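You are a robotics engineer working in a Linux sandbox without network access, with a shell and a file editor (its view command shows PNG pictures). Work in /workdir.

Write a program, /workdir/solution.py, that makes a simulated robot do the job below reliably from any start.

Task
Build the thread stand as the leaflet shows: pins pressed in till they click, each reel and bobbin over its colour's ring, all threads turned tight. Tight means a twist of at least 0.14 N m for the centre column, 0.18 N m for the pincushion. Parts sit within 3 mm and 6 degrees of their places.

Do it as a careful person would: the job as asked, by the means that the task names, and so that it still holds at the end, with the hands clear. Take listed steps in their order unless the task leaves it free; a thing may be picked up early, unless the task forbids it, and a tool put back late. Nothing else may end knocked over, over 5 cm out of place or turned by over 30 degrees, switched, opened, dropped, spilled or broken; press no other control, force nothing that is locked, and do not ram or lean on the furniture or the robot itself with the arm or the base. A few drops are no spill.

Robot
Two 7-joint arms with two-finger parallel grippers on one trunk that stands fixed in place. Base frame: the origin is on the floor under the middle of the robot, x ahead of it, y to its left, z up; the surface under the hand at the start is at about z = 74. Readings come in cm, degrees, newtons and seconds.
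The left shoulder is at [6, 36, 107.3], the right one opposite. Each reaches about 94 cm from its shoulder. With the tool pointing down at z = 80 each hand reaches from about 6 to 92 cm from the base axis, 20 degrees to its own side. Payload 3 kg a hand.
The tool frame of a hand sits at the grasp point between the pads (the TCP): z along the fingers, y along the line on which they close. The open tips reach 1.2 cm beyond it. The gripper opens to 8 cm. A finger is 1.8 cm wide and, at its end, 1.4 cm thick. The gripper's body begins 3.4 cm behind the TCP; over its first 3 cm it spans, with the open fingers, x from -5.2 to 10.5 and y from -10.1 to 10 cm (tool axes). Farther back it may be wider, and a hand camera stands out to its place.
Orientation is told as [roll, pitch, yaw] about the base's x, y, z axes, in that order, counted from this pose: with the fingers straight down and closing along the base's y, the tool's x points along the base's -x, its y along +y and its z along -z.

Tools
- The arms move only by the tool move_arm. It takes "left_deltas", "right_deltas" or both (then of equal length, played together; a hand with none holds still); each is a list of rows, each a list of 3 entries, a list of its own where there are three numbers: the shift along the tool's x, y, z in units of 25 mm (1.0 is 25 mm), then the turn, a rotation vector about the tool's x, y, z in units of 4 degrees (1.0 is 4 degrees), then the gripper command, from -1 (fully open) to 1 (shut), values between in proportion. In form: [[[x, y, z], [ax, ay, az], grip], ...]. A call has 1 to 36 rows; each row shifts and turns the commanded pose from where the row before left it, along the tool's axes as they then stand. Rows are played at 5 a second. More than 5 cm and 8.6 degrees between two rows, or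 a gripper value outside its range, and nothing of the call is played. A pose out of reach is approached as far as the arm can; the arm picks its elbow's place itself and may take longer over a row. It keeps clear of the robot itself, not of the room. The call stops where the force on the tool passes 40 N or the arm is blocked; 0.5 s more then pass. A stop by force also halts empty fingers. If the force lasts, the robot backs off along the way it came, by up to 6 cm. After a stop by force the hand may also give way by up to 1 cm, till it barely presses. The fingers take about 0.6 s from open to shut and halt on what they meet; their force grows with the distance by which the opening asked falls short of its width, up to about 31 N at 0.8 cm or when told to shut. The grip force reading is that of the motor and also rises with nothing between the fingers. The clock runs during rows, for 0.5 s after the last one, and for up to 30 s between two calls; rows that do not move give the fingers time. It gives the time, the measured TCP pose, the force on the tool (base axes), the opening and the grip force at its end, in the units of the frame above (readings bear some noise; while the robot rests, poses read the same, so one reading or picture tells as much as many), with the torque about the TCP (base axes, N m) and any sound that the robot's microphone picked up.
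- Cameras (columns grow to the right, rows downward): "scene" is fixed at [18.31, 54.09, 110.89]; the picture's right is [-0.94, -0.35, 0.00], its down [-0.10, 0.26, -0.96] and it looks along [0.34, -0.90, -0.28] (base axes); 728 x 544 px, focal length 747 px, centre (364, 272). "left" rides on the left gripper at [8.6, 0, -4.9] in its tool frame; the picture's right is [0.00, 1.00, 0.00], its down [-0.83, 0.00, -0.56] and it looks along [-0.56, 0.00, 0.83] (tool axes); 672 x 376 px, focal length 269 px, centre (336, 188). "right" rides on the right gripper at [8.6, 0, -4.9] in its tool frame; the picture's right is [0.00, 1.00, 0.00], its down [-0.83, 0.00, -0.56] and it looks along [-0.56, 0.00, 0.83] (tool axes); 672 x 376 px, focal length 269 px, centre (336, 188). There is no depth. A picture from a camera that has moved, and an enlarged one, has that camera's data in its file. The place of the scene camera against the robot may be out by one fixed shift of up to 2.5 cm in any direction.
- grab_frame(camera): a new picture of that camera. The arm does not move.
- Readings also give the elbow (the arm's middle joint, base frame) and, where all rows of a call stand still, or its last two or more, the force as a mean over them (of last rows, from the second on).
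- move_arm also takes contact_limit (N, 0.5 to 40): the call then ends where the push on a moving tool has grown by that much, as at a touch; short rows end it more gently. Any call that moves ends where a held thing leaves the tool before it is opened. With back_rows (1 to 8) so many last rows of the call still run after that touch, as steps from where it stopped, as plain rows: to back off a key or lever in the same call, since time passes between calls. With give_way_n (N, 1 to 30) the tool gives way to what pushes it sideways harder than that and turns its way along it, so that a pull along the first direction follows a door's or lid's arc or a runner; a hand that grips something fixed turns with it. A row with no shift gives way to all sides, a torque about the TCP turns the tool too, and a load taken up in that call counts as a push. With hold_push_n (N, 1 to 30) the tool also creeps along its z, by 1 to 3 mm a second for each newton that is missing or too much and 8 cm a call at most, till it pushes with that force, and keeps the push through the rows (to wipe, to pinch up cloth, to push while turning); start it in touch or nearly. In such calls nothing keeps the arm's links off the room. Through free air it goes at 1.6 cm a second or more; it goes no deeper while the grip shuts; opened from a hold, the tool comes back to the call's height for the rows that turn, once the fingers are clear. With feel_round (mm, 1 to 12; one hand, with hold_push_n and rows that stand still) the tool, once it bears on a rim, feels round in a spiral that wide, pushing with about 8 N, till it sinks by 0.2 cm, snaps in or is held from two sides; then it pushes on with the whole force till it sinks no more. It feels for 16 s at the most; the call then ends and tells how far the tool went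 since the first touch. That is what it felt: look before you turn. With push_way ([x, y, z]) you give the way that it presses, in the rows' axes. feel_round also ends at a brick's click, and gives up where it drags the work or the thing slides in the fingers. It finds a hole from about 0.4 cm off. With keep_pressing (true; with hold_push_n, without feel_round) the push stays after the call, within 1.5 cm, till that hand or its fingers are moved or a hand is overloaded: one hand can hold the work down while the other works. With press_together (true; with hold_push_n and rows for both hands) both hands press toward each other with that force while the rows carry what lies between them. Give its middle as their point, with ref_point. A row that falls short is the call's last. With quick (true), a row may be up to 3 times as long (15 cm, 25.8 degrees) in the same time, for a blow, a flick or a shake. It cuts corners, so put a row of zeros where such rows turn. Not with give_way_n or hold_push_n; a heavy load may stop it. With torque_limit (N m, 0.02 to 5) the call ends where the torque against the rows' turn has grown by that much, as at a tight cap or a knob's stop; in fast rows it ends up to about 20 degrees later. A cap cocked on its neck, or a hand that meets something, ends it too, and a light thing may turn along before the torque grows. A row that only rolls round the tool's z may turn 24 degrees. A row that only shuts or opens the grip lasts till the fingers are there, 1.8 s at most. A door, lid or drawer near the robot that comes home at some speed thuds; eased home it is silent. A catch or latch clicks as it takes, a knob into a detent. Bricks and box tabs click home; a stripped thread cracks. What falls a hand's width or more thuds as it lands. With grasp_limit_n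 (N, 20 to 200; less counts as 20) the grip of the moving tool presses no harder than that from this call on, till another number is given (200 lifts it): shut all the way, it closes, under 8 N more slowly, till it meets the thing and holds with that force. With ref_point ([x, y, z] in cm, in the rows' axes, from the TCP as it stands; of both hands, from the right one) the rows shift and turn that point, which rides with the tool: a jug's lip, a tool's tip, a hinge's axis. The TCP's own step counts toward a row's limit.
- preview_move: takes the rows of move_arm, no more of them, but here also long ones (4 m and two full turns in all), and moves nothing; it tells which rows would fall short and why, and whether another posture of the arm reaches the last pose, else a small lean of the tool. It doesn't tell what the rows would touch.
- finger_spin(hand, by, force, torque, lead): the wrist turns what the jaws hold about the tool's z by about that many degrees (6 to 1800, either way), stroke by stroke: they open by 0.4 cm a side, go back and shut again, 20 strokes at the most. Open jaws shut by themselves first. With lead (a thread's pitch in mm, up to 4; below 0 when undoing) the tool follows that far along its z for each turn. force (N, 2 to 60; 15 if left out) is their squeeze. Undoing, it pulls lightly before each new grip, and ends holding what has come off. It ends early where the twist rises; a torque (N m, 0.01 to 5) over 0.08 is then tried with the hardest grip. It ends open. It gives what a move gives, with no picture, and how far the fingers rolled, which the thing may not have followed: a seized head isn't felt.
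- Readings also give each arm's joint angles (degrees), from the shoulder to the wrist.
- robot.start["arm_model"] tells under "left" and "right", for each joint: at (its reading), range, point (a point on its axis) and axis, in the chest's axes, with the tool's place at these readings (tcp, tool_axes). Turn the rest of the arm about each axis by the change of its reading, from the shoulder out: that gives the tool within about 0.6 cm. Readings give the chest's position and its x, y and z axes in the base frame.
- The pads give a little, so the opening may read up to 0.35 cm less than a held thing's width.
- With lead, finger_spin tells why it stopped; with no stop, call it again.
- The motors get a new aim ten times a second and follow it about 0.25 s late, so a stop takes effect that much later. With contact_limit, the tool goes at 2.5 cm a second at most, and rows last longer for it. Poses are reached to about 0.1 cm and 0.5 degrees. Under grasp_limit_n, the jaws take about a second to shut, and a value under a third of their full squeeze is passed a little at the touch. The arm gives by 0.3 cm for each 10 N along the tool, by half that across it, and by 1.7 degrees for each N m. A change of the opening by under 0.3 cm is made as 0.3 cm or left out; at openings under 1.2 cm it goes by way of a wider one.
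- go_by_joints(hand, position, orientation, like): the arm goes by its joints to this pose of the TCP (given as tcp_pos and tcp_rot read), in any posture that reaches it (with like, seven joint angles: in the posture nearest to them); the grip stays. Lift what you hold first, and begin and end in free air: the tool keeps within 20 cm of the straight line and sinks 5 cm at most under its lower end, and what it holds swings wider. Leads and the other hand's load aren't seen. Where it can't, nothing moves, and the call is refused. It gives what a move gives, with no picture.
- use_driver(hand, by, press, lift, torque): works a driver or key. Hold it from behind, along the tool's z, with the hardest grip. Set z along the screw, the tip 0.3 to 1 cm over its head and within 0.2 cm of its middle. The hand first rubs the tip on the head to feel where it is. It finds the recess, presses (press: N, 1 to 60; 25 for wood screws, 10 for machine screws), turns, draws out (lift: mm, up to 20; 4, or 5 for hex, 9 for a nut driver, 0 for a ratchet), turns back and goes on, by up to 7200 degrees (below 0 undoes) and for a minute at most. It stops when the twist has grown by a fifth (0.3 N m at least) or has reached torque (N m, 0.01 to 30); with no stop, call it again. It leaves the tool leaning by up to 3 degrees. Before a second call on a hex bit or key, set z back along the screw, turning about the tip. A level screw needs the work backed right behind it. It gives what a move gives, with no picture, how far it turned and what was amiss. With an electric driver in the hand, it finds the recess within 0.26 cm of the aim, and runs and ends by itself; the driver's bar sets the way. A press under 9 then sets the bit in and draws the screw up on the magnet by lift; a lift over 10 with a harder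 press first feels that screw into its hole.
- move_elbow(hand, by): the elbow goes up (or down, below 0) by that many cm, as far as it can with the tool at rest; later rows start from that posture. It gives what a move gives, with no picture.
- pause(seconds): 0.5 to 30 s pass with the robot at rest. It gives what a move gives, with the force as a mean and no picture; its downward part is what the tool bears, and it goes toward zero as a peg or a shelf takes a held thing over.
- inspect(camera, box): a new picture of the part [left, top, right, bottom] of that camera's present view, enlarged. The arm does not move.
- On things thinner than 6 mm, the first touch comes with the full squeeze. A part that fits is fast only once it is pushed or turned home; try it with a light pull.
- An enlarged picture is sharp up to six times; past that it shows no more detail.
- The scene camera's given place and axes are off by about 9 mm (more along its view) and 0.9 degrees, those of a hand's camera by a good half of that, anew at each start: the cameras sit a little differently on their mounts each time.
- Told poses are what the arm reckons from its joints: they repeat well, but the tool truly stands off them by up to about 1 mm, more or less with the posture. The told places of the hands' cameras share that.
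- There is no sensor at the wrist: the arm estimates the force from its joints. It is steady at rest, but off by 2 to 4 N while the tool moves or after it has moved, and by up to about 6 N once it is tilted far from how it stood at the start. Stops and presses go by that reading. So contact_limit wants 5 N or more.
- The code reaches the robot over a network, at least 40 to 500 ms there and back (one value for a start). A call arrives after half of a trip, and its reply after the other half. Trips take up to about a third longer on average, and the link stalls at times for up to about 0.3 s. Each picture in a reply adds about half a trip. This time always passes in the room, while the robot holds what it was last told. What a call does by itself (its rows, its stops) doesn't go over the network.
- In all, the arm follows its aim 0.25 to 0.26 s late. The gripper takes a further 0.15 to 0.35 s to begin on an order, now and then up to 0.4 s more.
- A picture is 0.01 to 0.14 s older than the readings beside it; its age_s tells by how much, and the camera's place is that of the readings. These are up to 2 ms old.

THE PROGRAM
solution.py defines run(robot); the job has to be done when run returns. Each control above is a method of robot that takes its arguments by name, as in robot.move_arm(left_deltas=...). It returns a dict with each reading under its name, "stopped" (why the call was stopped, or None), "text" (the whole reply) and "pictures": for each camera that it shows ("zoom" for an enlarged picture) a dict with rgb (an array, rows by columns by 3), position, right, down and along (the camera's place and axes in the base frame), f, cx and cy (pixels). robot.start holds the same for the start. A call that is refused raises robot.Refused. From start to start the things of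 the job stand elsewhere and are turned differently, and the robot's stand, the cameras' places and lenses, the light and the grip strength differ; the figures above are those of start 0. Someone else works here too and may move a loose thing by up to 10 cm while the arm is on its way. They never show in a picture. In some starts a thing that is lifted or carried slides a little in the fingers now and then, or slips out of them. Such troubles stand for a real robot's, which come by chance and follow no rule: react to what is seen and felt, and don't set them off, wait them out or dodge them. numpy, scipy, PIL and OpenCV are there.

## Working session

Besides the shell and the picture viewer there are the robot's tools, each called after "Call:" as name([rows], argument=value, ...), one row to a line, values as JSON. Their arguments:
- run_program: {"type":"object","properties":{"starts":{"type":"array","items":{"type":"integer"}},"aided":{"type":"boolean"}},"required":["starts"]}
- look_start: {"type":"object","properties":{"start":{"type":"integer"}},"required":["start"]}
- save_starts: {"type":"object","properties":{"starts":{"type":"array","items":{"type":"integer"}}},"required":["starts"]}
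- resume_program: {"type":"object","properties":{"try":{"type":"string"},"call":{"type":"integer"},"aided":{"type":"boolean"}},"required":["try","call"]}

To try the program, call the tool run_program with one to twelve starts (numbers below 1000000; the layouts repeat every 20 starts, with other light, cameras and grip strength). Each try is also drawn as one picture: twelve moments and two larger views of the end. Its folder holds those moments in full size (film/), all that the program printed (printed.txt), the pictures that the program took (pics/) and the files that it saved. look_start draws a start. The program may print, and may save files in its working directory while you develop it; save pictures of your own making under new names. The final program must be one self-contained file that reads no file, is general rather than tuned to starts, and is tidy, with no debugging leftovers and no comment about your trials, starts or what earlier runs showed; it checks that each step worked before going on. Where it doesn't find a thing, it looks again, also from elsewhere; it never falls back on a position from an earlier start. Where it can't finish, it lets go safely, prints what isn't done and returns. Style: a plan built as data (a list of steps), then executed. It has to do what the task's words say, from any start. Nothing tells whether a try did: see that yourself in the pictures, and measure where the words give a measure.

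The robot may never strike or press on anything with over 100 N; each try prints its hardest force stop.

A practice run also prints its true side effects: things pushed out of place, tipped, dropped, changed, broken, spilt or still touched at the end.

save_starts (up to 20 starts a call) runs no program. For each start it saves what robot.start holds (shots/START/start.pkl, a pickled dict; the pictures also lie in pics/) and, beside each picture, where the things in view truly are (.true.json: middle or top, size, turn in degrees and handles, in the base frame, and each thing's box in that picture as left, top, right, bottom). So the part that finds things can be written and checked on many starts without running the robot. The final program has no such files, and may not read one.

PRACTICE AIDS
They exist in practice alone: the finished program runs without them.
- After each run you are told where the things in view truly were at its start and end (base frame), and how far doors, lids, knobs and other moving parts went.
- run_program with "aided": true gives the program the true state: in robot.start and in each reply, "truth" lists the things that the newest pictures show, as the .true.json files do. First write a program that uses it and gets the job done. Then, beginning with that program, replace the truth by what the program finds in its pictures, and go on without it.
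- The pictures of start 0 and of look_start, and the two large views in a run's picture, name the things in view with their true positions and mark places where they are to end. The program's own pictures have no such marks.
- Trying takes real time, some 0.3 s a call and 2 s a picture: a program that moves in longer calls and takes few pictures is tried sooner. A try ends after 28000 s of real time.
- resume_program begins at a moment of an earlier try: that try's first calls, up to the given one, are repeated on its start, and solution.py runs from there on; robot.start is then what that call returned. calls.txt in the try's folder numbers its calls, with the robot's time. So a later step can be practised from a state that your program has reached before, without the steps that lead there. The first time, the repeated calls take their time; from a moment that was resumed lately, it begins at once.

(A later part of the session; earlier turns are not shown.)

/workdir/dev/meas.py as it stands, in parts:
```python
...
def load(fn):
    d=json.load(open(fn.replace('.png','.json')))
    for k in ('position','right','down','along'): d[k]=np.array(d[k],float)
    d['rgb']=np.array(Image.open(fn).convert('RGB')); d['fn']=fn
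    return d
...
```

```bash
cd /workdir; ls; ls dev src runs; cat build.sh; cat src/10_shapes.py
```

```text
build.sh
dev
montage.py
pics
runs
shots
solution.py
src
start0
dev:
__pycache__
cal009.pkl
lib0.py
m1.py
m2.py
meas.py
mos.py
sol.py
t1.py
x004.npy

runs:
002_start1
003_start0
004_start0
005_start1
006_start1
007_start1
008_start1
009_start20
009_start21
009_start22
009_start23
009_start24
009_start25
009_start26
009_start27
009_start28
009_start29

src:
10_shapes.py
20_vision.py
#!/bin/bash
cd /workdir; cat src/[0-9]*.py > dev/sol.py
"""Builds the thread stand: column, pins, reels, bobbins, thimble, dish and pincushion.

Lengths are in cm and angles in degrees. Every part is found by fitting its known shape to the
pictures of the hand cameras, which are first calibrated on the rings of the stand's base.
"""
import itertools
from collections import namedtuple
from dataclasses import dataclass

import cv2
import numpy as np
from scipy.ndimage import map_coordinates
from scipy.optimize import least_squares
from scipy.spatial.transform import Rotation

TABLE = 74.0
UP = np.array([0.0, 0.0, 1.0])


class Trouble(Exception):
    """A step did not work out as planned."""


# ---------------------------------------------------------------- geometry

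def unit(vector):
    return vector / np.linalg.norm(vector, axis=-1, keepdims=True)


def turn(axis, degrees):
    """The rotation (or a stack of them) about the x, y or z axis."""
    angles = np.radians(np.asarray(degrees, float))
    return Rotation.from_rotvec(angles[..., None] * np.eye(3)["xyz".index(axis)]).as_matrix()


def spin(rotation_vector):
    return Rotation.from_rotvec(rotation_vector, degrees=True).as_matrix()


def angle_between(first, second):
    return np.degrees(np.arccos(np.clip(unit(first) @ unit(second), -1, 1)))


def lattice(*axes):
    return np.stack(np.meshgrid(*axes, indexing="ij"), -1).reshape(-1, len(axes))


def spread(low, high, spacing):
    return np.linspace(low, high, max(2, int(np.ceil((high - low) / spacing)) + 1))


def circle(radius, height, count):
    angles = (np.arange(count) + 0.5) * 2 * np.pi / count
    return np.stack([radius * np.cos(angles), radius * np.sin(angles), np.full(count, float(height))], 1)


def box_corners(box):
    return lattice(*box)


def box_skin(box, spacing):
    """Points on the sides and the top of a box, given as its ranges in x, y and z."""
    points = lattice(*(spread(low, high, spacing) for low, high in box))
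    low, high = np.array(box).T
    return points[np.isclose(points, high).any(1) | np.isclose(points[:, :2], low[:2]).any(1)]


def box_distance(points, box):
    low, high = np.array(box, points.dtype).T
    outside = np.maximum(low - points, points - high)
    return np.linalg.norm(np.maximum(outside, 0), axis=-1) + np.minimum(outside.max(-1), 0)


# ---------------------------------------------------------------- shapes

# What a camera sees of a shape: points on its edges, and spots on faces of a known material.
Marks = namedtuple("Marks", "points tangents weights spots materials")


class Turned:
    """A solid of revolution about z, standing on z = 0.

    The outline runs up the outside as (radius, height, material of the face that follows).
    """
    round = True

    def __init__(self, outline, hue=None):
        self.corners = np.array([corner[:2] for corner in outline], float)
        self.materials = [hue if corner[2] == "hue" else corner[2] for corner in outline]
        self.radius, self.height = self.corners.max(0)
        self.middle = np.array([0, 0, self.height / 2])
        sides = np.roll(self.corners, -1, 0) - self.corners
        self.lengths = np.linalg.norm(sides, axis=1)
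        self.normals = np.stack([sides[:, 1], -sides[:, 0]], 1) / self.lengths[:, None]
        self.section = np.zeros((int(self.height * 50) + 4, int(self.radius * 50) + 4), np.uint8)
        cv2.fillPoly(self.section, [np.round(self.corners * 50 + [0, 1]).astype(np.int32)], 1)
        self.section = cv2.erode(self.section, np.ones((3, 3), np.uint8))
        self.pieces, skin, self.seen = [], [], {}
        for start, side, length in zip(self.corners, sides, self.lengths):
            stations = start + np.outer(spread(0, length, 0.6) / length, side)
            skin += [circle(r, z, int(r * 10) + 4) for r, z in stations]
            if side[1] > 0.1:
                self.pieces += [np.vstack([circle(*a, 16), circle(*b, 16)]) for a, b in zip(stations, stations[1:])]
        skin = np.vstack(skin)
        self.skin = skin[np.unique(np.round(skin / 0.35), axis=0, return_index=True)[1]]

    def hides(self, points, eye):
        """Whether the solid itself stands between its points and the eye."""
        steps = np.arange(0.08, np.hypot(2 * self.radius, self.height), 0.06)
        rays = points[:, None] + unit(eye - points)[:, None] * steps[:, None]
        rows = np.clip(np.round(rays[..., 2] * 50 + 1), 0, len(self.section) - 1).astype(int)
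        columns = np.clip(np.round(np.hypot(rays[..., 0], rays[..., 1]) * 50), 0, self.section.shape[1] - 1)
        return self.section[rows, columns.astype(int)].any(1)

    def facing(self, face, points, eye):
        outward = unit(points * [1, 1, 0])
        normal = self.normals[face, 0] * outward + self.normals[face, 1] * UP
        return (normal * unit(eye - points)).sum(1)

    def marks(self, eye, spacing):
        """Edges and spots as seen from an eye in the x-z plane."""
        edges, spots = [], []
        for face, (r, z) in enumerate(self.corners):
            (n_r, n_z), material = self.normals[face], self.materials[face]
            end = self.corners[(face + 1) % len(self.corners)]
            along = (np.arange(int(self.lengths[face] / spacing) + 1) + 0.5)
            stations = (r, z) + np.outer(along / len(along), end - (r, z))
            if r > 0:
                rim = circle(r, z, int(2 * np.pi * r / spacing) + 6)
                before, after = self.facing(face - 1, rim, eye) > 0, self.facing(face, rim, eye) > 0
                crease = self.normals[face - 1] @ self.normals[face] < 0.75
                painted = material != self.materials[face - 1]
                weight = np.where(before != after, 1.0, (before & after) * (1.0 if painted else 0.4 * crease))
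                edges.append((rim, unit(np.cross(UP, rim)), weight))
            grazing = (r * n_r - n_z * (eye[2] - z)) / (n_r * eye[0] + 1e-9)
            if abs(grazing) < 1 and max(r, end[0]) > 0 and self.lengths[face] > 0.5 * spacing:
                for sign in (1, -1):
                    flat = np.array([[grazing, sign * np.sqrt(1 - grazing ** 2), 0], [0, 0, 1]])
                    edges.append((stations @ flat, np.tile(unit((end - (r, z)) @ flat), (len(along), 1)),
                                  np.ones(len(along))))
            if material and max(r, end[0]) > 0:
                for ring in (circle(*station, 24) for station in stations):
                    cosine = self.facing(face, ring, eye)
                    area = np.hypot(*ring[0, :2]) * self.lengths[face] / len(along) * cosine * (cosine > 0.3)
                    spots.append((ring, area, np.full(24, material, object)))
        points, tangents, weights = (np.concatenate(column) for column in zip(*edges))
        keep = np.flatnonzero(weights > 0)
        keep = keep[~self.hides(points[keep], eye)]
        places, areas, materials = (np.concatenate(column) for column in zip(*spots))
        shown = np.flatnonzero(areas > 0)
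        shown = shown[~self.hides(places[shown], eye)]
        if len(shown):
            total = np.cumsum(areas[shown])
            shown = shown[np.searchsorted(total, (np.arange(16) + 0.5) / 16 * total[-1])]
        return Marks(points[keep], tangents[keep], weights[keep], places[shown], materials[shown])

    def face_eye(self, origins, frames, eye):
        """The frames, turned about their axes so that the eye lies in their x-z planes; and the eye there."""
        local = np.einsum("nji,nj->ni", frames, eye - origins)
        frames = frames @ turn("z", np.degrees(np.arctan2(local[:, 1], local[:, 0])))
        return frames, np.stack([np.hypot(local[:, 0], local[:, 1]), 0 * local[:, 1], local[:, 2]], 1)

    def exact_marks(self, origin, frame, eye, spacing):
        """The marks at one pose, in the axes of its frame."""
        frames, eyes = self.face_eye(origin[None], frame[None], eye)
        marks, back = self.marks(eyes[0], spacing), frames[0].T @ frame
        return marks._replace(points=marks.points @ back, tangents=marks.tangents @ back, spots=marks.spots @ back)

    def grouped_marks(self, origins, frames, eye):
        """For many poses: (indices, frames, marks) for each group that is seen from about the same side."""
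        frames, eyes = self.face_eye(origins, frames, eye)
        eyes = eyes - self.middle
        slopes = np.floor(np.degrees(np.arctan2(eyes[:, 2], eyes[:, 0] + 1e-6)) / 7.5).astype(int)
        ranges = np.round(2 * np.log2(np.maximum(np.linalg.norm(eyes, axis=1), 4))).astype(int)
        for code in np.unique(slopes + 50 + 100 * ranges):
            if code not in self.seen:
                slope, distance = np.radians((code % 100 - 49.5) * 7.5), 2 ** (code // 100 / 2)
                spacing = max(0.2, 0.14 * np.sqrt(self.radius * (self.radius + self.height)))
                self.seen[code] = self.marks(self.middle + distance * np.array([np.cos(slope), 0, np.sin(slope)]), spacing)
            chosen = np.flatnonzero(slopes + 50 + 100 * ranges == code)
            yield chosen, frames[chosen], self.seen[code]


class Board:
    """A thing that is known by the flat pattern on its face."""
    round = False

    def __init__(self, strokes, spots, pieces, skin):
        points = np.vstack([(stroke[1:] + stroke[:-1]) / 2 if len(stroke) < 4 else stroke[1:-1] for stroke in strokes])
        tangents = np.vstack([unit(np.diff(stroke, axis=0) if len(stroke) < 4 else stroke[2:] - stroke[:-2])
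                              for stroke in strokes])
        self.pattern = Marks(points, tangents, np.ones(len(points)), np.array([spot for spot, _ in spots], float),
                             np.array([material for _, material in spots], object))
        self.pieces, self.skin = pieces, skin
        self.middle = skin.mean(0)
        self.radius = np.linalg.norm((skin - self.middle)[:, :2], axis=1).max()

    def exact_marks(self, origin, frame, eye, spacing):
        return self.pattern

    def grouped_marks(self, origins, frames, eye):
        yield np.arange(len(origins)), frames, self.pattern


def line(start, end, spacing):
    return np.linspace(start, end, int(np.linalg.norm(np.subtract(end, start)) / spacing) + 3)


def loop(centre, radius, count):
    return (np.array(centre) + circle(radius, 0, count))[np.arange(-1, count + 1) % count]


def reel_shape(hue):
    return Turned([(0.43, 0, "wood"), (0.87, 0, "hue"), (1.36, 0, "wood"), (1.6, 0, "wood"), (1.6, 0.3, "wood"),
                   (1.54, 0.3, "hue"), (1.54, 3.9, "wood"), (1.6, 3.9, "wood"), (1.6, 4.2, "wood"),
                   (1.36, 4.2, "hue"), (0.87, 4.2, "wood"), (0.43, 4.2, None)], hue)


def bobbin_shape(hue):
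    return Turned([(0.41, 0, "steel"), (0.57, 0, "hue"), (0.9, 0, "steel"), (1.05, 0, "steel"), (1.05, 0.08, "steel"),
                   (0.98, 0.08, "hue"), (0.98, 1.1, "steel"), (1.05, 1.1, "steel"), (1.05, 1.18, "steel"),
                   (0.9, 1.18, "hue"), (0.57, 1.18, "steel"), (0.41, 1.18, None)], hue)


COLUMN = Turned([(0, 1, None), (0.45, 0, "wood"), (1.6, 0, "wood"), (1.6, 0.8, "wood"), (1.2, 1.5, "wood"),
                 (1.2, 7.2, "wood"), (1.6, 7.9, "wood"), (1.6, 8.5, "wood"), (0.38, 8.5, "steel"),
                 (0.38, 10.2, "steel"), (0, 10.2, None)])
PIN = Turned([(0, 0, "steel"), (0.15, 0, "steel"), (0.25, 0.2, "steel"), (0.25, 1.1, "steel"), (0.8, 1.1, "steel"),
              (0.8, 1.35, "steel"), (0.25, 1.35, "steel"), (0.25, 7.3, "steel"), (0.12, 7.65, "steel"), (0, 7.65, None)])
THIMBLE = Turned([(0, 2, None), (0.6, 1.8, None), (0.76, 0, "brass"), (0.9, 0, "brass"), (0.9, 0.2, "brass"),
                  (0.72, 1.85, "brass"), (0.5, 2.2, "brass"), (0, 2.2, None)])
DISH = Turned([(0.45, 0, "walnut"), (4.4, 0, "walnut"), (4.8, 0.45, "walnut"), (4.8, 1.8, "walnut"),
               (4.4, 1.8, "walnut"), (4.4, 0.8, "walnut"), (4.0, 0.45, "walnut"), (0.45, 0.45, None)])
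CUSHION = Turned([(0, 1, None), (0.45, 0, "wood"), (1.4, 0, "wood"), (1.4, 1.8, "wood"), (2.1, 1.8, "wood"),
                  (2.1, 2.9, "wood"), (1.85, 2.9, "pink"), (2.05, 3.3, "pink"), (1.95, 3.9, "pink"),
                  (1.5, 4.5, "pink"), (0.8, 4.9, "pink"), (0, 5.0, None)])
STUD = Turned([(0, 0, "steel"), (0.38, 0, "steel"), (0.38, 1.2, "steel"), (0, 1.2, None)])
PEG = Turned([(0, 0, "wood"), (0.58, 0, "wood"), (0.58, 1.1, "wood"), (0.4, 1.5, "wood"), (0, 1.5, None)])

# Places on the base and on the pin rack, in their own frames, whose origins lie on the table.
DECK = 2.2
RINGS = {"green": (6.2, -3.6, DECK), "blue": (6.2, 3.6, DECK), "yellow": (-6.2, 3.6, DECK), "red": (-6.2, -3.6, DECK)}
PEG_PLACE = (0, -4.2, DECK)
RACK_TOP = 1.6
RACK_HOLES = [(0, y, RACK_TOP) for y in (-7.5, -2.5, 2.5, 7.5)]


def base_shape():
    strokes = [loop(place, radius, count) for place in RINGS.values() for radius, count in ((2.15, 40), (1.19, 24))]
    spots = [(place + spot, hue) for hue, place in RINGS.items() for spot in circle(1.7, 0, 4)]
    box = ((-9.5, 9.5), (-6.6, 6.6), (0, DECK))
    skin = box_skin(box, 0.8)
    rounded = np.linalg.norm(np.maximum(np.abs(skin[:, :2]) - [7.3, 4.4], 0), axis=1) < 2.5
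    return Board(strokes, spots, [], skin[rounded])


def rack_shape():
    strokes = [loop(np.add(hole, (0, 0, 0.25)), 0.8, 12) for hole in RACK_HOLES]
    strokes += [line((x, -9.4, RACK_TOP), (x, 9.4, RACK_TOP), 0.8) for x in (-1.5, 1.5)]
    strokes += [line((-1.4, y, RACK_TOP), (1.4, y, RACK_TOP), 0.4) for y in (-9.5, 9.5)]
    spots = [((x, y, RACK_TOP), "wood") for x in (-0.9, 0.9) for y in (-9, -5, 0, 5, 9)]
    return Board(strokes, spots, [], box_skin(((-1.5, 1.5), (-9.5, 9.5), (0, RACK_TOP)), 0.8))


def leaflet_shape():
    """The leaning leaflet; its origin is the middle of its lower edge, and x points behind it."""
    def at(across, up):
        return np.array([0, across, 0.4]) + up * np.array([np.sin(np.radians(30)), 0, np.cos(np.radians(30))])

    strokes = [line(at(-20.5, up), at(20.5, up), 1.2) for up in (0, 1, 9.4, 17.8)]
    strokes += [line(at(across, 0.5), at(across, 20), 0.8) for across in (-21, -20, 0, 20, 21)]
    spots = [(at(across, up), "paper") for across in (-18, -2, 2, 18) for up in (2.5, 7)]
    spots += [(at(across, up), "walnut") for across in (-12.5, -7.5) for up in (4, 6)]
    sheet = np.array([at(across, up) for across in spread(-21, 21, 1.0) for up in spread(0, 30, 1.0)])
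    strips = [np.array([at(across, up) for across in (left, left + 7) for up in (low, low + 5)])
              for left in range(-21, 21, 7) for low in range(0, 30, 5)]
    return Board(strokes, spots, strips, sheet)


BASE, RACK, LEAFLET = base_shape(), rack_shape(), leaflet_shape()


@dataclass(eq=False)
class Thing:
    """A shape at a pose. It has no origin while its whereabouts are unknown."""
    name: str
    shape: object
    origin: np.ndarray = None
    frame: np.ndarray = None
    fitted: bool = False

    def at(self, local):
        return self.origin + np.asarray(local, float) @ self.frame.T

    @property
    def axis(self):
        return self.frame[:, 2]

    @property
    def centre(self):
        return self.at(self.shape.middle)

    def posed(self, origin, frame):
        return Thing(self.name, self.shape, origin, frame)
```

```bash
cd /workdir; cat src/20_vision.py; cat dev/t1.py; cat dev/lib0.py; cat solution.py
```

```text
# ---------------------------------------------------------------- pictures

# Material: middle and half width of its hues, and the range of its saturation.
PAINT = {"red": (358, 14, 0.40, 1), "yellow": (49, 11, 0.55, 1), "green": (138, 30, 0.30, 1),
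         "blue": (224, 22, 0.30, 1), "pink": (325, 14, 0.30, 1), "brass": (39, 8, 0.70, 1),
         "wood": (33, 8, 0.38, 0.72), "walnut": (16, 11, 0.35, 0.85),
         "steel": (0, 180, 0, 0.25), "paper": (0, 180, 0, 0.22)}


def ramp(value, low, high):
    return np.clip((value - low) / (high - low), 0, 1)


class Picture:
    """One picture with its camera, corrected by the mount's error (a shift and a turn in camera axes)."""

    def __init__(self, shot, mount, balance=(1, 1, 1)):
        self.rgb = np.asarray(shot["rgb"], np.float32) * np.asarray(balance, np.float32)
        self.size = np.array(self.rgb.shape[1::-1])
        self.told_eye = np.array(shot["position"], float)
        self.told_axes = Rotation.from_matrix(np.column_stack([shot["right"], shot["down"], shot["along"]])).as_matrix()
        self.focal, self.centre = shot["f"], np.array([shot["cx"], shot["cy"]]) - 0.5
        self.nearest = np.full(self.rgb.shape[:2], np.inf, np.float32)
        self.cache = {}
        self.remount(mount)

    def remount(self, mount):
        self.eye = self.told_eye + self.told_axes @ mount[:3]
        self.axes = self.told_axes @ spin(mount[3:])

    def project(self, points):
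        local = (points - self.eye) @ self.axes
        return self.centre + self.focal * local[..., :2] / np.maximum(local[..., 2:], 0.5), local[..., 2]

    def scale(self, point):
        """Pixels to the cm at that point."""
        return self.focal / max(np.linalg.norm(point - self.eye), 4)

    def cover(self, pieces):
        """Notes the convex pieces that hide whatever lies behind them."""
        self.nearest[:] = np.inf
        drawn = [self.project(piece) for piece in pieces]
        for pixels, depths in sorted(drawn, key=lambda item: -item[1].mean()):
            if depths.max() > 1:
                hull = cv2.convexHull(np.round(np.clip(pixels, -5000, 5000)).astype(np.int32))
                depth = float(max(depths.mean(), 1))
                cv2.fillConvexPoly(self.nearest, hull, depth)
                cv2.polylines(self.nearest, [hull], True, depth, int(np.clip(0.2 * self.focal / depth, 3, 15)))

    def cells(self, pixels, depths):
        """The flat indices of these pixels, and whether a point that deep can be seen there."""
        inside = ((pixels > 2) & (pixels < self.size - 3)).all(-1) & (depths > 1)
        whole = (pixels + 0.5).astype(np.int32)
        index = np.where(inside, whole[..., 1] * self.size[0] + whole[..., 0], 0)
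        return index, inside & (depths < self.nearest.ravel()[index])

    def shows(self, points):
        return self.cells(*self.project(points))[1]

    def likeness(self, material):
        """How much each pixel looks like the material, from 0 to 1."""
        if material not in self.cache:
            if "hsv" not in self.cache:
                self.cache["hsv"] = cv2.split(cv2.cvtColor(cv2.GaussianBlur(self.rgb, (0, 0), 0.7) / 255, cv2.COLOR_RGB2HSV))
            hue, saturation, value = self.cache["hsv"]
            middle, width, low, high = PAINT[material]
            self.cache[material] = (ramp(np.abs((hue - middle + 180) % 360 - 180), width + 5, width)
                                    * ramp(saturation, low - 0.12, low) * ramp(saturation, high + 0.12, high)
                                    * ramp(value, 0.03, 0.08)).ravel()
        return self.cache[material]

    def grain(self, blur):
        """The direction of the edge at each pixel as a doubled angle; its length tells how clear the edge is."""
        level = round(2 * np.log2(max(blur, 0.7)))
        if level not in self.cache:
            sigma = 2 ** (level / 2)
            red, green, blue = cv2.split(np.log(cv2.GaussianBlur(self.rgb, (0, 0), max(0.6, 0.6 * sigma)) + 20))
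            channels = cv2.merge([(red + green + blue) / 3, 2 * (red - green), 1.5 * (green - blue)])
            across, down = (cv2.Scharr(channels, -1, *order, scale=1 / 32) for order in ((1, 0), (0, 1)))
            xx, yy, xy = (cv2.GaussianBlur((a * b).sum(2), (0, 0), 0.8 * sigma)
                          for a, b in ((across, across), (down, down), (across, down)))
            energy = xx + yy + 4 * np.median(xx + yy) + (0.012 / sigma) ** 2
            self.cache[level] = ((yy - xx) / energy).ravel(), (-2 * xy / energy).ravel()
        return self.cache[level]

    def nearest_edges(self, pixels, normals, reach):
        """For each pixel, the offset along its normal to the strongest edge within reach, and whether there is one."""
        if "smooth" not in self.cache:
            self.cache["smooth"] = cv2.split(cv2.GaussianBlur(self.rgb, (0, 0), 0.7))
        offsets = np.arange(-np.ceil(reach) - 1.5, np.ceil(reach) + 1.6, 0.5)
        tangents = normals[:, ::-1] * [1, -1]
        places = pixels[:, None] + normals[:, None] * offsets[:, None]
        profile = sum(np.stack([map_coordinates(channel, (places + side * tangents[:, None]).T[::-1], order=1, mode="nearest").T
                                for channel in self.cache["smooth"]], -1) for side in (-1, 0, 1)) / 3
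        strength, offsets = np.linalg.norm(profile[:, 4:] - profile[:, :-4], axis=2), offsets[2:-2]
        left, peak, right = strength[:, :-2], strength[:, 1:-1], strength[:, 2:]
        merit = peak * ((peak >= left) & (peak > right)) / (1 + (offsets[1:-1] / reach) ** 2)
        rows, best = np.arange(len(pixels)), merit.argmax(1)
        left, peak, right = left[rows, best], peak[rows, best], right[rows, best]
        shift = 0.25 * (left - right) / np.minimum(left - 2 * peak + right, -1e-6)
        return offsets[best + 1] + np.clip(shift, -0.5, 0.5), ramp(merit[rows, best], 2, 12)


def rate(shape, origins, frames, pictures, coarseness, edges=True):
    """For each pose, how well the shape's edges and its colours match the pictures, and how much of it they show."""
    sums = np.zeros((5, len(origins)))
    for picture in pictures:
        pixels, depths = picture.project(origins + frames @ shape.middle)
        margin = picture.focal * shape.radius / np.maximum(depths[:, None], 1)
        near = np.flatnonzero((depths > 2) & ((pixels > -margin) & (pixels < picture.size + margin)).all(1))
        for chunk in np.array_split(near, len(near) // (3000 if edges else 30000) + 1) if len(near) else []:
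            for members, facing, marks in shape.grouped_marks(origins[chunk], frames[chunk], picture.eye):
                poses = chunk[members]
                into = (facing.transpose(0, 2, 1) @ picture.axes).astype(np.float32)
                start = ((origins[poses] - picture.eye) @ picture.axes).astype(np.float32)[:, None]

                def locate(points):
                    local = points.astype(np.float32) @ into + start
                    flat = local[..., :2] / np.maximum(local[..., 2:], 0.5)
                    return flat, *picture.cells(picture.centre.astype(np.float32) + np.float32(picture.focal) * flat, local[..., 2])

                _, index, seen = locate(marks.spots)
                for material in set(marks.materials):
                    of = marks.materials == material
                    sums[0, poses] += (picture.likeness(material)[index[:, of]] * seen[:, of]).sum(1) / len(of)
                    sums[1, poses] += seen[:, of].sum(1) / len(of)
                if edges:
                    flat, index, seen = locate(marks.points)
                    tangents = marks.tangents.astype(np.float32) @ into
                    dx, dy = np.moveaxis(tangents[..., :2] - flat * tangents[..., 2:], -1, 0)
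                    cosine, sine = picture.grain(0.35 * coarseness * picture.focal / np.median(start[..., 2]))
                    match = ((dx * dx - dy * dy) * cosine[index] + 2 * dx * dy * sine[index]) / (dx * dx + dy * dy + 1e-6)
                    weights = marks.weights / marks.weights.sum()
                    sums[2, poses] += (match * seen) @ weights
                    sums[3, poses] += seen @ weights
    return sums[2] / np.maximum(sums[3], 0.5), sums[0] / np.maximum(sums[1], 0.5), sums[3]


def merit(ratings):
    edge, colour, shown = ratings
    return 0.65 * edge + 0.35 * colour


def edge_misses(thing, picture, reach):
    """Pairs the thing's edges with those in the picture; gives a function that measures the misses at any pose."""
    scale = picture.scale(thing.centre)
    marks = thing.shape.exact_marks(thing.origin, thing.frame, picture.eye, np.clip(4 / scale, 0.08, 0.3))
    world = thing.at(marks.points)
    seen = picture.shows(world)
    pixels = picture.project(world[seen])[0]
    tangents = picture.project(world[seen] + 0.01 * marks.tangents[seen] @ thing.frame.T)[0] - pixels
    normals = unit(tangents[:, ::-1] * [1, -1] + 1e-12)
    reach = max(1.5, reach * scale)
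    offsets, clear = picture.nearest_edges(pixels, normals, reach)
    goals, points = pixels + normals * offsets[:, None], marks.points[seen]
    weights, tolerance = np.sqrt(clear * marks.weights[seen]), max(0.5, 0.3 * reach)

    def misses(origin, frame):
        miss = ((picture.project(origin + points @ frame.T)[0] - goals) * normals).sum(1) / tolerance
        return weights * np.sign(miss) * np.sqrt(np.log1p(miss * miss))

    return misses


def nudged(thing, ways, amounts):
    """The thing's pose after moving by these amounts along ways that are (shift, turn about its centre)."""
    motion = amounts @ ways
    rotation = spin(motion[3:])
    return thing.centre + motion[:3] + rotation @ (thing.origin - thing.centre), rotation @ thing.frame


def fit(thing, pictures, ways, reaches=(0.25, 0.12, 0.06)):
    """The thing, moved along the ways till its edges lie on those in the pictures.

    The length of a way tells how far the thing may be expected to move along it.
    """
    amounts, moved = np.zeros(len(ways)), thing
    for reach in reaches:
        pairs = [edge_misses(moved, picture, reach) for picture in pictures]
        amounts = least_squares(lambda trial: np.concatenate([trial] + [misses(*nudged(thing, ways, trial)) for misses in pairs]),
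                                amounts, diff_step=None, max_nfev=12).x
        moved = thing.posed(*nudged(thing, ways, amounts))
    return moved


def judge(thing, pictures):
    return tuple(value[0] for value in rate(thing.shape, thing.origin[None], thing.frame[None], pictures, 0.1))


SLIDE = np.array([[0.5, 0, 0, 0, 0, 0], [0, 0.5, 0, 0, 0, 0]])
SLIDE_AND_TURN = np.vstack([SLIDE, [0, 0, 0, 0, 0, 5]])


def search(thing, origins, frames, pictures, coarseness, ways, shortlist=3000, finalists=4):
    """The best of the poses, refined, with its merit; the poses lie about that coarseness apart."""
    shape = thing.shape
    if len(origins) > shortlist:
        colour = rate(shape, origins, frames, pictures, coarseness, edges=False)[1]
        best = np.argsort(-colour)[:shortlist]
        origins, frames = origins[best], frames[best]
    merits = merit(rate(shape, origins, frames, pictures, coarseness))
    centres, results = origins + frames @ shape.middle, []
    while len(results) < finalists and merits.max() > max([0.15] + [0.6 * score for _, score in results]):
        best = merits.argmax()
        rough = thing.posed(origins[best], frames[best])
        found = fit(rough, [p for p in pictures if p.shows(rough.at(shape.skin)).any()], ways,
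                    (coarseness, 0.5 * coarseness, 0.2 * coarseness, 0.05))
        results.append((found, merit(judge(found, pictures))))
        alike = np.einsum("nij,ij->n", frames, frames[best]) > 2.6
        merits[alike & (np.linalg.norm(centres - centres[best], axis=1) < 2.5 * coarseness)] = -1
    return max(results, key=lambda result: result[1], default=(None, 0))


def poses_on_plane(shape, places, frames, heights):
    """Every frame, with its origin at its height, and the shape's middle over every place."""
    frames = np.asarray(frames)
    offsets = -(frames @ shape.middle)
    offsets[:, 2] = heights
    origins = np.column_stack([places, np.zeros(len(places))])[:, None] + offsets
    return origins.reshape(-1, 3), np.tile(frames, (len(places), 1, 1))


def calibrate(base, pictures):
    """The mount error of the camera that took these pictures of the base, and the base's pose."""
    ways = np.vstack([4 * SLIDE_AND_TURN, [0, 0, 0.05, 0, 0, 0]])
    values, moved = np.zeros(10), base

    def apply(trial):
        for picture in pictures:
            picture.remount(0.5 * trial[:6])
        return nudged(base, ways, trial[6:])

    sightings = []
    for picture in pictures:
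        places = base.centre[:2] + lattice(*[spread(-3, 3, 0.3)] * 2)
        guess = search(base, *poses_on_plane(BASE, places, base.frame @ turn("z", [-3, 0, 3]), TABLE), [picture], 0.4,
                       np.vstack([SLIDE_AND_TURN, [0, 0, 0.5, 0, 0, 0]]), finalists=1)[0]
        if guess:
            sightings.append((picture, picture.project(guess.at(list(RINGS.values())))[0]))

    def ring_misses(trial):
        seen = base.posed(*apply(trial)).at(list(RINGS.values()))
        return np.concatenate([trial] + [(picture.project(seen)[0] - pixels).ravel() for picture, pixels in sightings])

    values = least_squares(ring_misses, values, loss="soft_l1").x
    for reach in (0.25, 0.12, 0.06):
        moved = base.posed(*apply(values))
        pairs = [edge_misses(moved, picture, reach) for picture in pictures]

        def all_misses(trial):
            pose = apply(trial)
            return np.concatenate([trial] + [0.5 * misses(*pose) for misses in pairs])

        values = least_squares(all_misses, values, max_nfev=20).x
    return 0.5 * values[:6], base.posed(*apply(values))


import sys,time,pickle,glob; sys.path.insert(0,'dev')
from sol import *
out={}
for f in sorted(glob.glob('runs/009*/data.pkl')):
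    D=pickle.load(open(f,'rb')); T={t['name']:t for t in D['truth']}
    t0=time.time()
    far=[Picture(s,np.zeros(6)) for k,s,_ in D['shots'] if k=='far']
    b=Thing('base',BASE)
    places=lattice(spread(30,90,0.8),spread(-60,15,0.8))
    b,m=search(b,*poses_on_plane(BASE,places,turn('z',np.arange(0,360,7.5)),TABLE),far,0.8,np.vstack([SLIDE_AND_TURN,[0,0,.5,0,0,0]]))
    t1=time.time()
    cal=[Picture(s,np.zeros(6)) for k,s,_ in D['shots'] if k=='cal']
    mount,b2=calibrate(b,cal)
    tb=T['stand base']
    print(f[5:16],round(m,2),(b.origin-tb['centre'])[:2].round(2),'->',(b2.origin-tb['centre'])[:2].round(2),round(b2.origin[2],2),round(np.degrees(np.arctan2(b2.frame[1,0],b2.frame[0,0]))-tb['yaw'],1),mount.round(2),np.round(judge(b2,cal),2),round(t1-t0,1),round(time.time()-t1,1))
    out[f]=(mount,b2.origin,b2.frame)
pickle.dump(out,open('dev/cal009.pkl','wb'))
import numpy as np, pickle
from scipy.spatial.transform import Rotation as Rot
R0=np.diag([-1.,1,-1])
def rz(a): return Rot.from_euler('z',a,degrees=True).as_matrix()
def ry(a): return Rot.from_euler('y',a,degrees=True).as_matrix()
def rx(a): return Rot.from_euler('x',a,degrees=True).as_matrix()
def tool(yaw,tilt=0): return rz(yaw)@R0@ry(tilt)
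class B:
    def __init__(s,robot):
        s.r=robot; s.last=robot.start; s.g={'left':-1,'right':-1}; s.log=[]
    def pose(s,h):
        return np.array(s.last[h+'_tcp_pos'],float),Rot.from_euler('xyz',s.last[h+'_tcp_rot'],degrees=True).as_matrix()@R0
    def call(s,name,**k):
        r=getattr(s.r,name)(**k)
        if 'left_tcp_pos' in r: s.last=r
        return r
    def rows(s,h,p,R,step=4.0,turn=8.0):
        p0,Ra=s.pose(h); p=np.array(p,float)
        rv=Rot.from_matrix(Ra.T@R).as_rotvec(degrees=True)
        n=int(max(1,np.ceil(np.linalg.norm(p-p0)/step),np.ceil(np.linalg.norm(rv)/turn)))
        out=[];Rc=Ra
        for i in range(n):
            out.append([(Rc.T@(p-p0)/n/2.5).tolist(),(rv/n/4).tolist(),s.g[h]])
            Rc=Rc@Rot.from_rotvec(rv/n,degrees=True).as_matrix()
        return out
    def go(s,h,p,R=None,step=4.0,turn=8.0,show=True,**k):
        if R is None: R=s.pose(h)[1]
        rows=s.rows(h,p,R,step,turn)
        for i in range(0,len(rows),36):
            r=s.call('move_arm',**{h+'_deltas':rows[i:i+36]},**k)
        q,Q=s.pose(h)
        if show: print('go',h,np.round(p,2),'err',np.round(q-p,2),np.round(Rot.from_matrix(Q@R.T).as_rotvec(degrees=True),1),'F',r[h+'_ft_force'],'M',r[h+'_moment'],'w',r[h+'_grip_width'],'stop',(r["stopped"] or "-")[:60],s.extra(r))
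        return r
    def extra(s,r):
        return [l for l in r['text'].split('\n') if not l.startswith(("left_","right_","chest","t:","left joints","right joints","stopped in"))]
    def grip(s,h,w,n=1,**k):
        s.g[h]=float(np.clip(1-w/4,-1,1))
        r=s.call('move_arm',**{h+'_deltas':[[[0,0,0],[0,0,0],s.g[h]]]*n},**k)
        print('grip',h,w,'->',r[h+'_grip_width'],r[h+'_grasp_force'],'F',r[h+'_ft_force'],(r["stopped"] or "-")[:60],s.extra(r))
        return r
    def still(s,h,n,**k):
        r=s.call('move_arm',**{h+'_deltas':[[[0,0,0],[0,0,0],s.g[h]]]*n},**k)
        s.show(h,r,'still');return r
    def show(s,h,r,tag=''):
        print(tag,'t',r['t'],r[h+'_tcp_pos'],r[h+'_tcp_rot'],'F',r[h+'_ft_force'],'M',r[h+'_moment'],'w',r[h+'_grip_width'],r[h+'_grasp_force'],'stop',(r["stopped"] or "-")[:60],s.extra(r))
    def pic(s,c):
        r=s.call('grab_frame',camera=c); return r['pictures'][c]
    def zoom(s,c,full,P,half):
        u=proj(full,P)
        d=(np.array(P)-full['position'])@full['along']
        hp=half*full['f']/d
        H,W=full['rgb'].shape[:2]
        hw=hp*W/H
        box=[int(max(0,u[0]-hw)),int(max(0,u[1]-hp)),int(min(W,u[0]+hw)),int(min(H,u[1]+hp))]
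        r=s.call('inspect',camera=c,box=box); return r['pictures']['zoom']
def proj(c,P):
    d=np.asarray(P,float)-c['position']
    z=d@c['along']
    return np.stack([c['cx']+c['f']*(d@c['right'])/z,c['cy']+c['f']*(d@c['down'])/z],-1)
def camat(h,b,cam,look,yaw,tilt):
    R=tool(yaw,tilt)
    return np.array(cam)-R@np.array([8.6,0,-4.9]),R
def truth(r,name):
    return [t for t in r['truth'] if t['name']==name]
import sys; sys.path.insert(0,'/workdir/dev')
from lib0 import *
import io, contextlib
def run(robot):
    b=B(robot); h='right'; th={}; shots=[]
    def note(r):
        for t in r.get('truth',[]): th[(t['name'],tuple(t['centre']))]=t
    def shot(tag,cam,yaw,tilt,zoom=None):
        p,R=camat(h,b,cam,None,yaw,tilt)
        rows=b.rows(h,p,R)+[[[0,0,0],[0,0,0],-1]]*3
        b.call('move_arm',right_deltas=rows)
        if zoom is None: r=b.call('grab_frame',camera=h); f=r['pictures'][h]
        else: r=b.call('inspect',camera=h,box=zoom); f=r['pictures']['zoom']
        note(r); shots.append((tag,f,b.pose(h)))
    note(robot.start)
    b.go('left',[36,48,108],tool(0),show=False)
    shot('far',(38,-38,112),0,10); shot('far',(38,-5,112),0,10)
    pins=[t['centre'] for t in th.values() if t['name']=='reel pin']; rx_,ry_,_=np.mean(pins,0)
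    for x,z,tilt,ys in [(-13,101,30,(5,-18,-41)),(-3,102,15,(-41,-18,5))]:
        for y in ys: shot('near',(rx_+x,ry_+y,z),0,tilt)
    Bc=np.array([t['centre'] for t in th.values() if t['name']=='stand base'][0]); Bc[2]=76.2
    for yaw,tilt in [(-70,10),(0,0),(80,10)]:
        R=tool(yaw,tilt); al=R@np.array([-.5625,0,.8268])
        shot('cal',Bc-al*24,yaw,tilt,[146,68,526,281])
    pickle.dump(dict(truth=list(th.values()),shots=shots,start={k:v for k,v in robot.start.items()}),open('data.pkl','wb'))
```

View /workdir/start0/pics/000_scene.png

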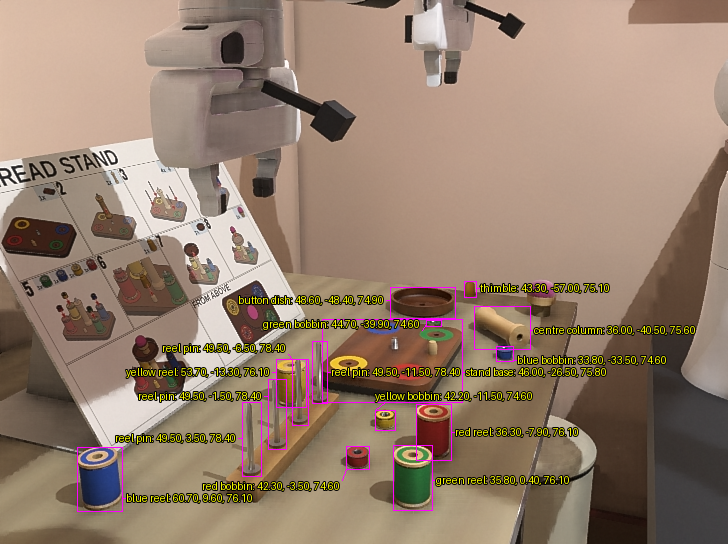

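```bash
cd /workdir; ls runs/009_start20 runs/009_start20/pics | head -50; python3 -c "
import pickle
D=pickle.load(open('runs/009_start20/data.pkl','rb'))
for t in D['truth']: print(t)
print(D['start'].keys())
print(D['start']['arm_model']['right'])
"
```

```text
runs/009_start20:
calls.txt
data.pkl
film
film.png
pics
printed.txt
solution.py

runs/009_start20/pics:
000_left.json
000_left.png
000_right.json
000_right.png
000_scene.json
000_scene.png
004_right.json
004_right.png
006_right.json
006_right.png
009_right.json
009_right.png
011_right.json
011_right.png
014_right.json
014_right.png
016_right.json
016_right.png
019_right.json
019_right.png
021_right.json
021_right.png
024_zoom.json
024_zoom.png
026_zoom.json
026_zoom.png
029_zoom.json
029_zoom.png
{'name': 'stand base', 'centre': [46.0, -26.5, 75.8], 'size': [19.0, 13.2, 3.7], 'yaw': -90.0, 'tilt': 0, 'foot_top_z': [74.0, 77.7]}
{'name': 'red reel', 'centre': [36.3, -7.9, 76.1], 'size': [3.2, 3.2, 4.2], 'yaw': 138.0, 'tilt': 0, 'foot_top_z': [74.0, 78.2]}
{'name': 'red bobbin', 'centre': [42.3, -3.5, 74.6], 'size': [2.1, 2.1, 1.2], 'yaw': 121.0, 'tilt': 0, 'foot_top_z': [74.0, 75.2]}
{'name': 'yellow reel', 'centre': [53.7, -13.3, 76.1], 'size': [3.2, 3.2, 4.2], 'yaw': 90.0, 'tilt': 0, 'foot_top_z': [74.0, 78.2]}
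{'name': 'yellow bobbin', 'centre': [42.2, -11.5, 74.6], 'size': [2.1, 2.1, 1.2], 'yaw': 82.0, 'tilt': 0, 'foot_top_z': [74.0, 75.2]}
{'name': 'blue reel', 'centre': [60.7, 9.6, 76.1], 'size': [3.2, 3.2, 4.2], 'yaw': 173.0, 'tilt': 0, 'foot_top_z': [74.0, 78.2]}
{'name': 'blue bobbin', 'centre': [33.8, -33.5, 74.6], 'size': [2.1, 2.1, 1.2], 'yaw': 58.0, 'tilt': 0, 'foot_top_z': [74.0, 75.2]}
{'name': 'green reel', 'centre': [35.8, 0.4, 76.1], 'size': [3.2, 3.2, 4.2], 'yaw': -91.0, 'tilt': 0, 'foot_top_z': [74.0, 78.2]}
{'name': 'green bobbin', 'centre': [44.7, -39.9, 74.6], 'size': [2.1, 2.1, 1.2], 'yaw': 132.0, 'tilt': 0, 'foot_top_z': [74.0, 75.2]}
{'name': 'thimble', 'centre': [43.3, -57.0, 75.1], 'size': [1.8, 1.8, 2.2], 'yaw': 34.0, 'tilt': 0, 'foot_top_z': [74.0, 76.2]}
{'name': 'button dish', 'centre': [48.6, -48.4, 74.9], 'size': [9.6, 9.6, 1.8], 'yaw': 3.0, 'tilt': 0, 'foot_top_z': [74.0, 75.8]}
{'name': 'reel pin', 'centre': [49.5, 3.5, 78.4], 'size': [1.6, 1.6, 7.6], 'yaw': 90.0, 'tilt': 0, 'foot_top_z': [74.5, 82.2]}
{'name': 'reel pin', 'centre': [49.5, -1.5, 78.4], 'size': [1.6, 1.6, 7.6], 'yaw': 90.0, 'tilt': 0, 'foot_top_z': [74.5, 82.2]}
{'name': 'reel pin', 'centre': [49.5, -6.5, 78.4], 'size': [1.6, 1.6, 7.6], 'yaw': 90.0, 'tilt': 0, 'foot_top_z': [74.5, 82.2]}
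{'name': 'reel pin', 'centre': [49.5, -11.5, 78.4], 'size': [1.6, 1.6, 7.6], 'yaw': 90.0, 'tilt': 0, 'foot_top_z': [74.5, 82.2]}
{'name': 'centre column', 'centre': [36.0, -40.5, 75.6], 'size': [3.2, 3.2, 10.2], 'yaw': -46.0, 'tilt': 90, 'foot_top_z': [74.0, 77.2]}
{'name': 'pincushion', 'centre': [31.6, -51.6, 76.5], 'size': [4.2, 4.2, 5.0], 'yaw': 140.0, 'tilt': 0, 'foot_top_z': [74.0, 79.0]}
dict_keys(['stopped', 'text', 't', 'left_tcp_pos', 'left_tcp_rot', 'left_ft_force', 'left_moment', 'left_grip_width', 'left_grasp_force', 'left_joint angles', 'left_elbow', 'right_tcp_pos', 'right_tcp_rot', 'right_ft_force', 'right_moment', 'right_grip_width', 'right_grasp_force', 'right_joint angles', 'right_elbow', 'chest position', 'chest axes', 'truth', 'pictures', 'arm_model'])
{'at': [-16.55, -25.56, 0.06, 155.35, 0.03, 50.19, -16.53], 'range': [[-164.0, 164.0], [-99.0, 99.0], [-164.0, 164.0], [6.0, 174.0], [-164.0, 164.0], [-33.0, 179.0], [-209.0, 119.0]], 'point': [[6.0, -36.0, 0.0], [6.0, -36.0, 0.0], [-7.07, -32.12, 28.51], [0.07, -34.23, 32.07], [33.42, -44.11, 13.83], [33.42, -44.11, 13.83], [41.86, -46.61, 3.13]], 'axis': [[0.0, 0.0, 1.0], [0.2848, 0.9586, 0.0], [-0.4135, 0.1228, 0.9022], [0.2839, 0.9589, -0.0004], [0.7366, -0.2184, -0.6401], [0.2842, 0.9588, 0.0], [0.0003, -0.0001, -1.0]], 'slides': [False, False, False, False, False, False, False], 'tcp': [41.86, -46.61, -6.87], 'tool_axes': [[-1.0, -0.0003, -0.0003], [-0.0003, 1.0, -0.0001], [0.0003, -0.0001, -1.0]]}
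```

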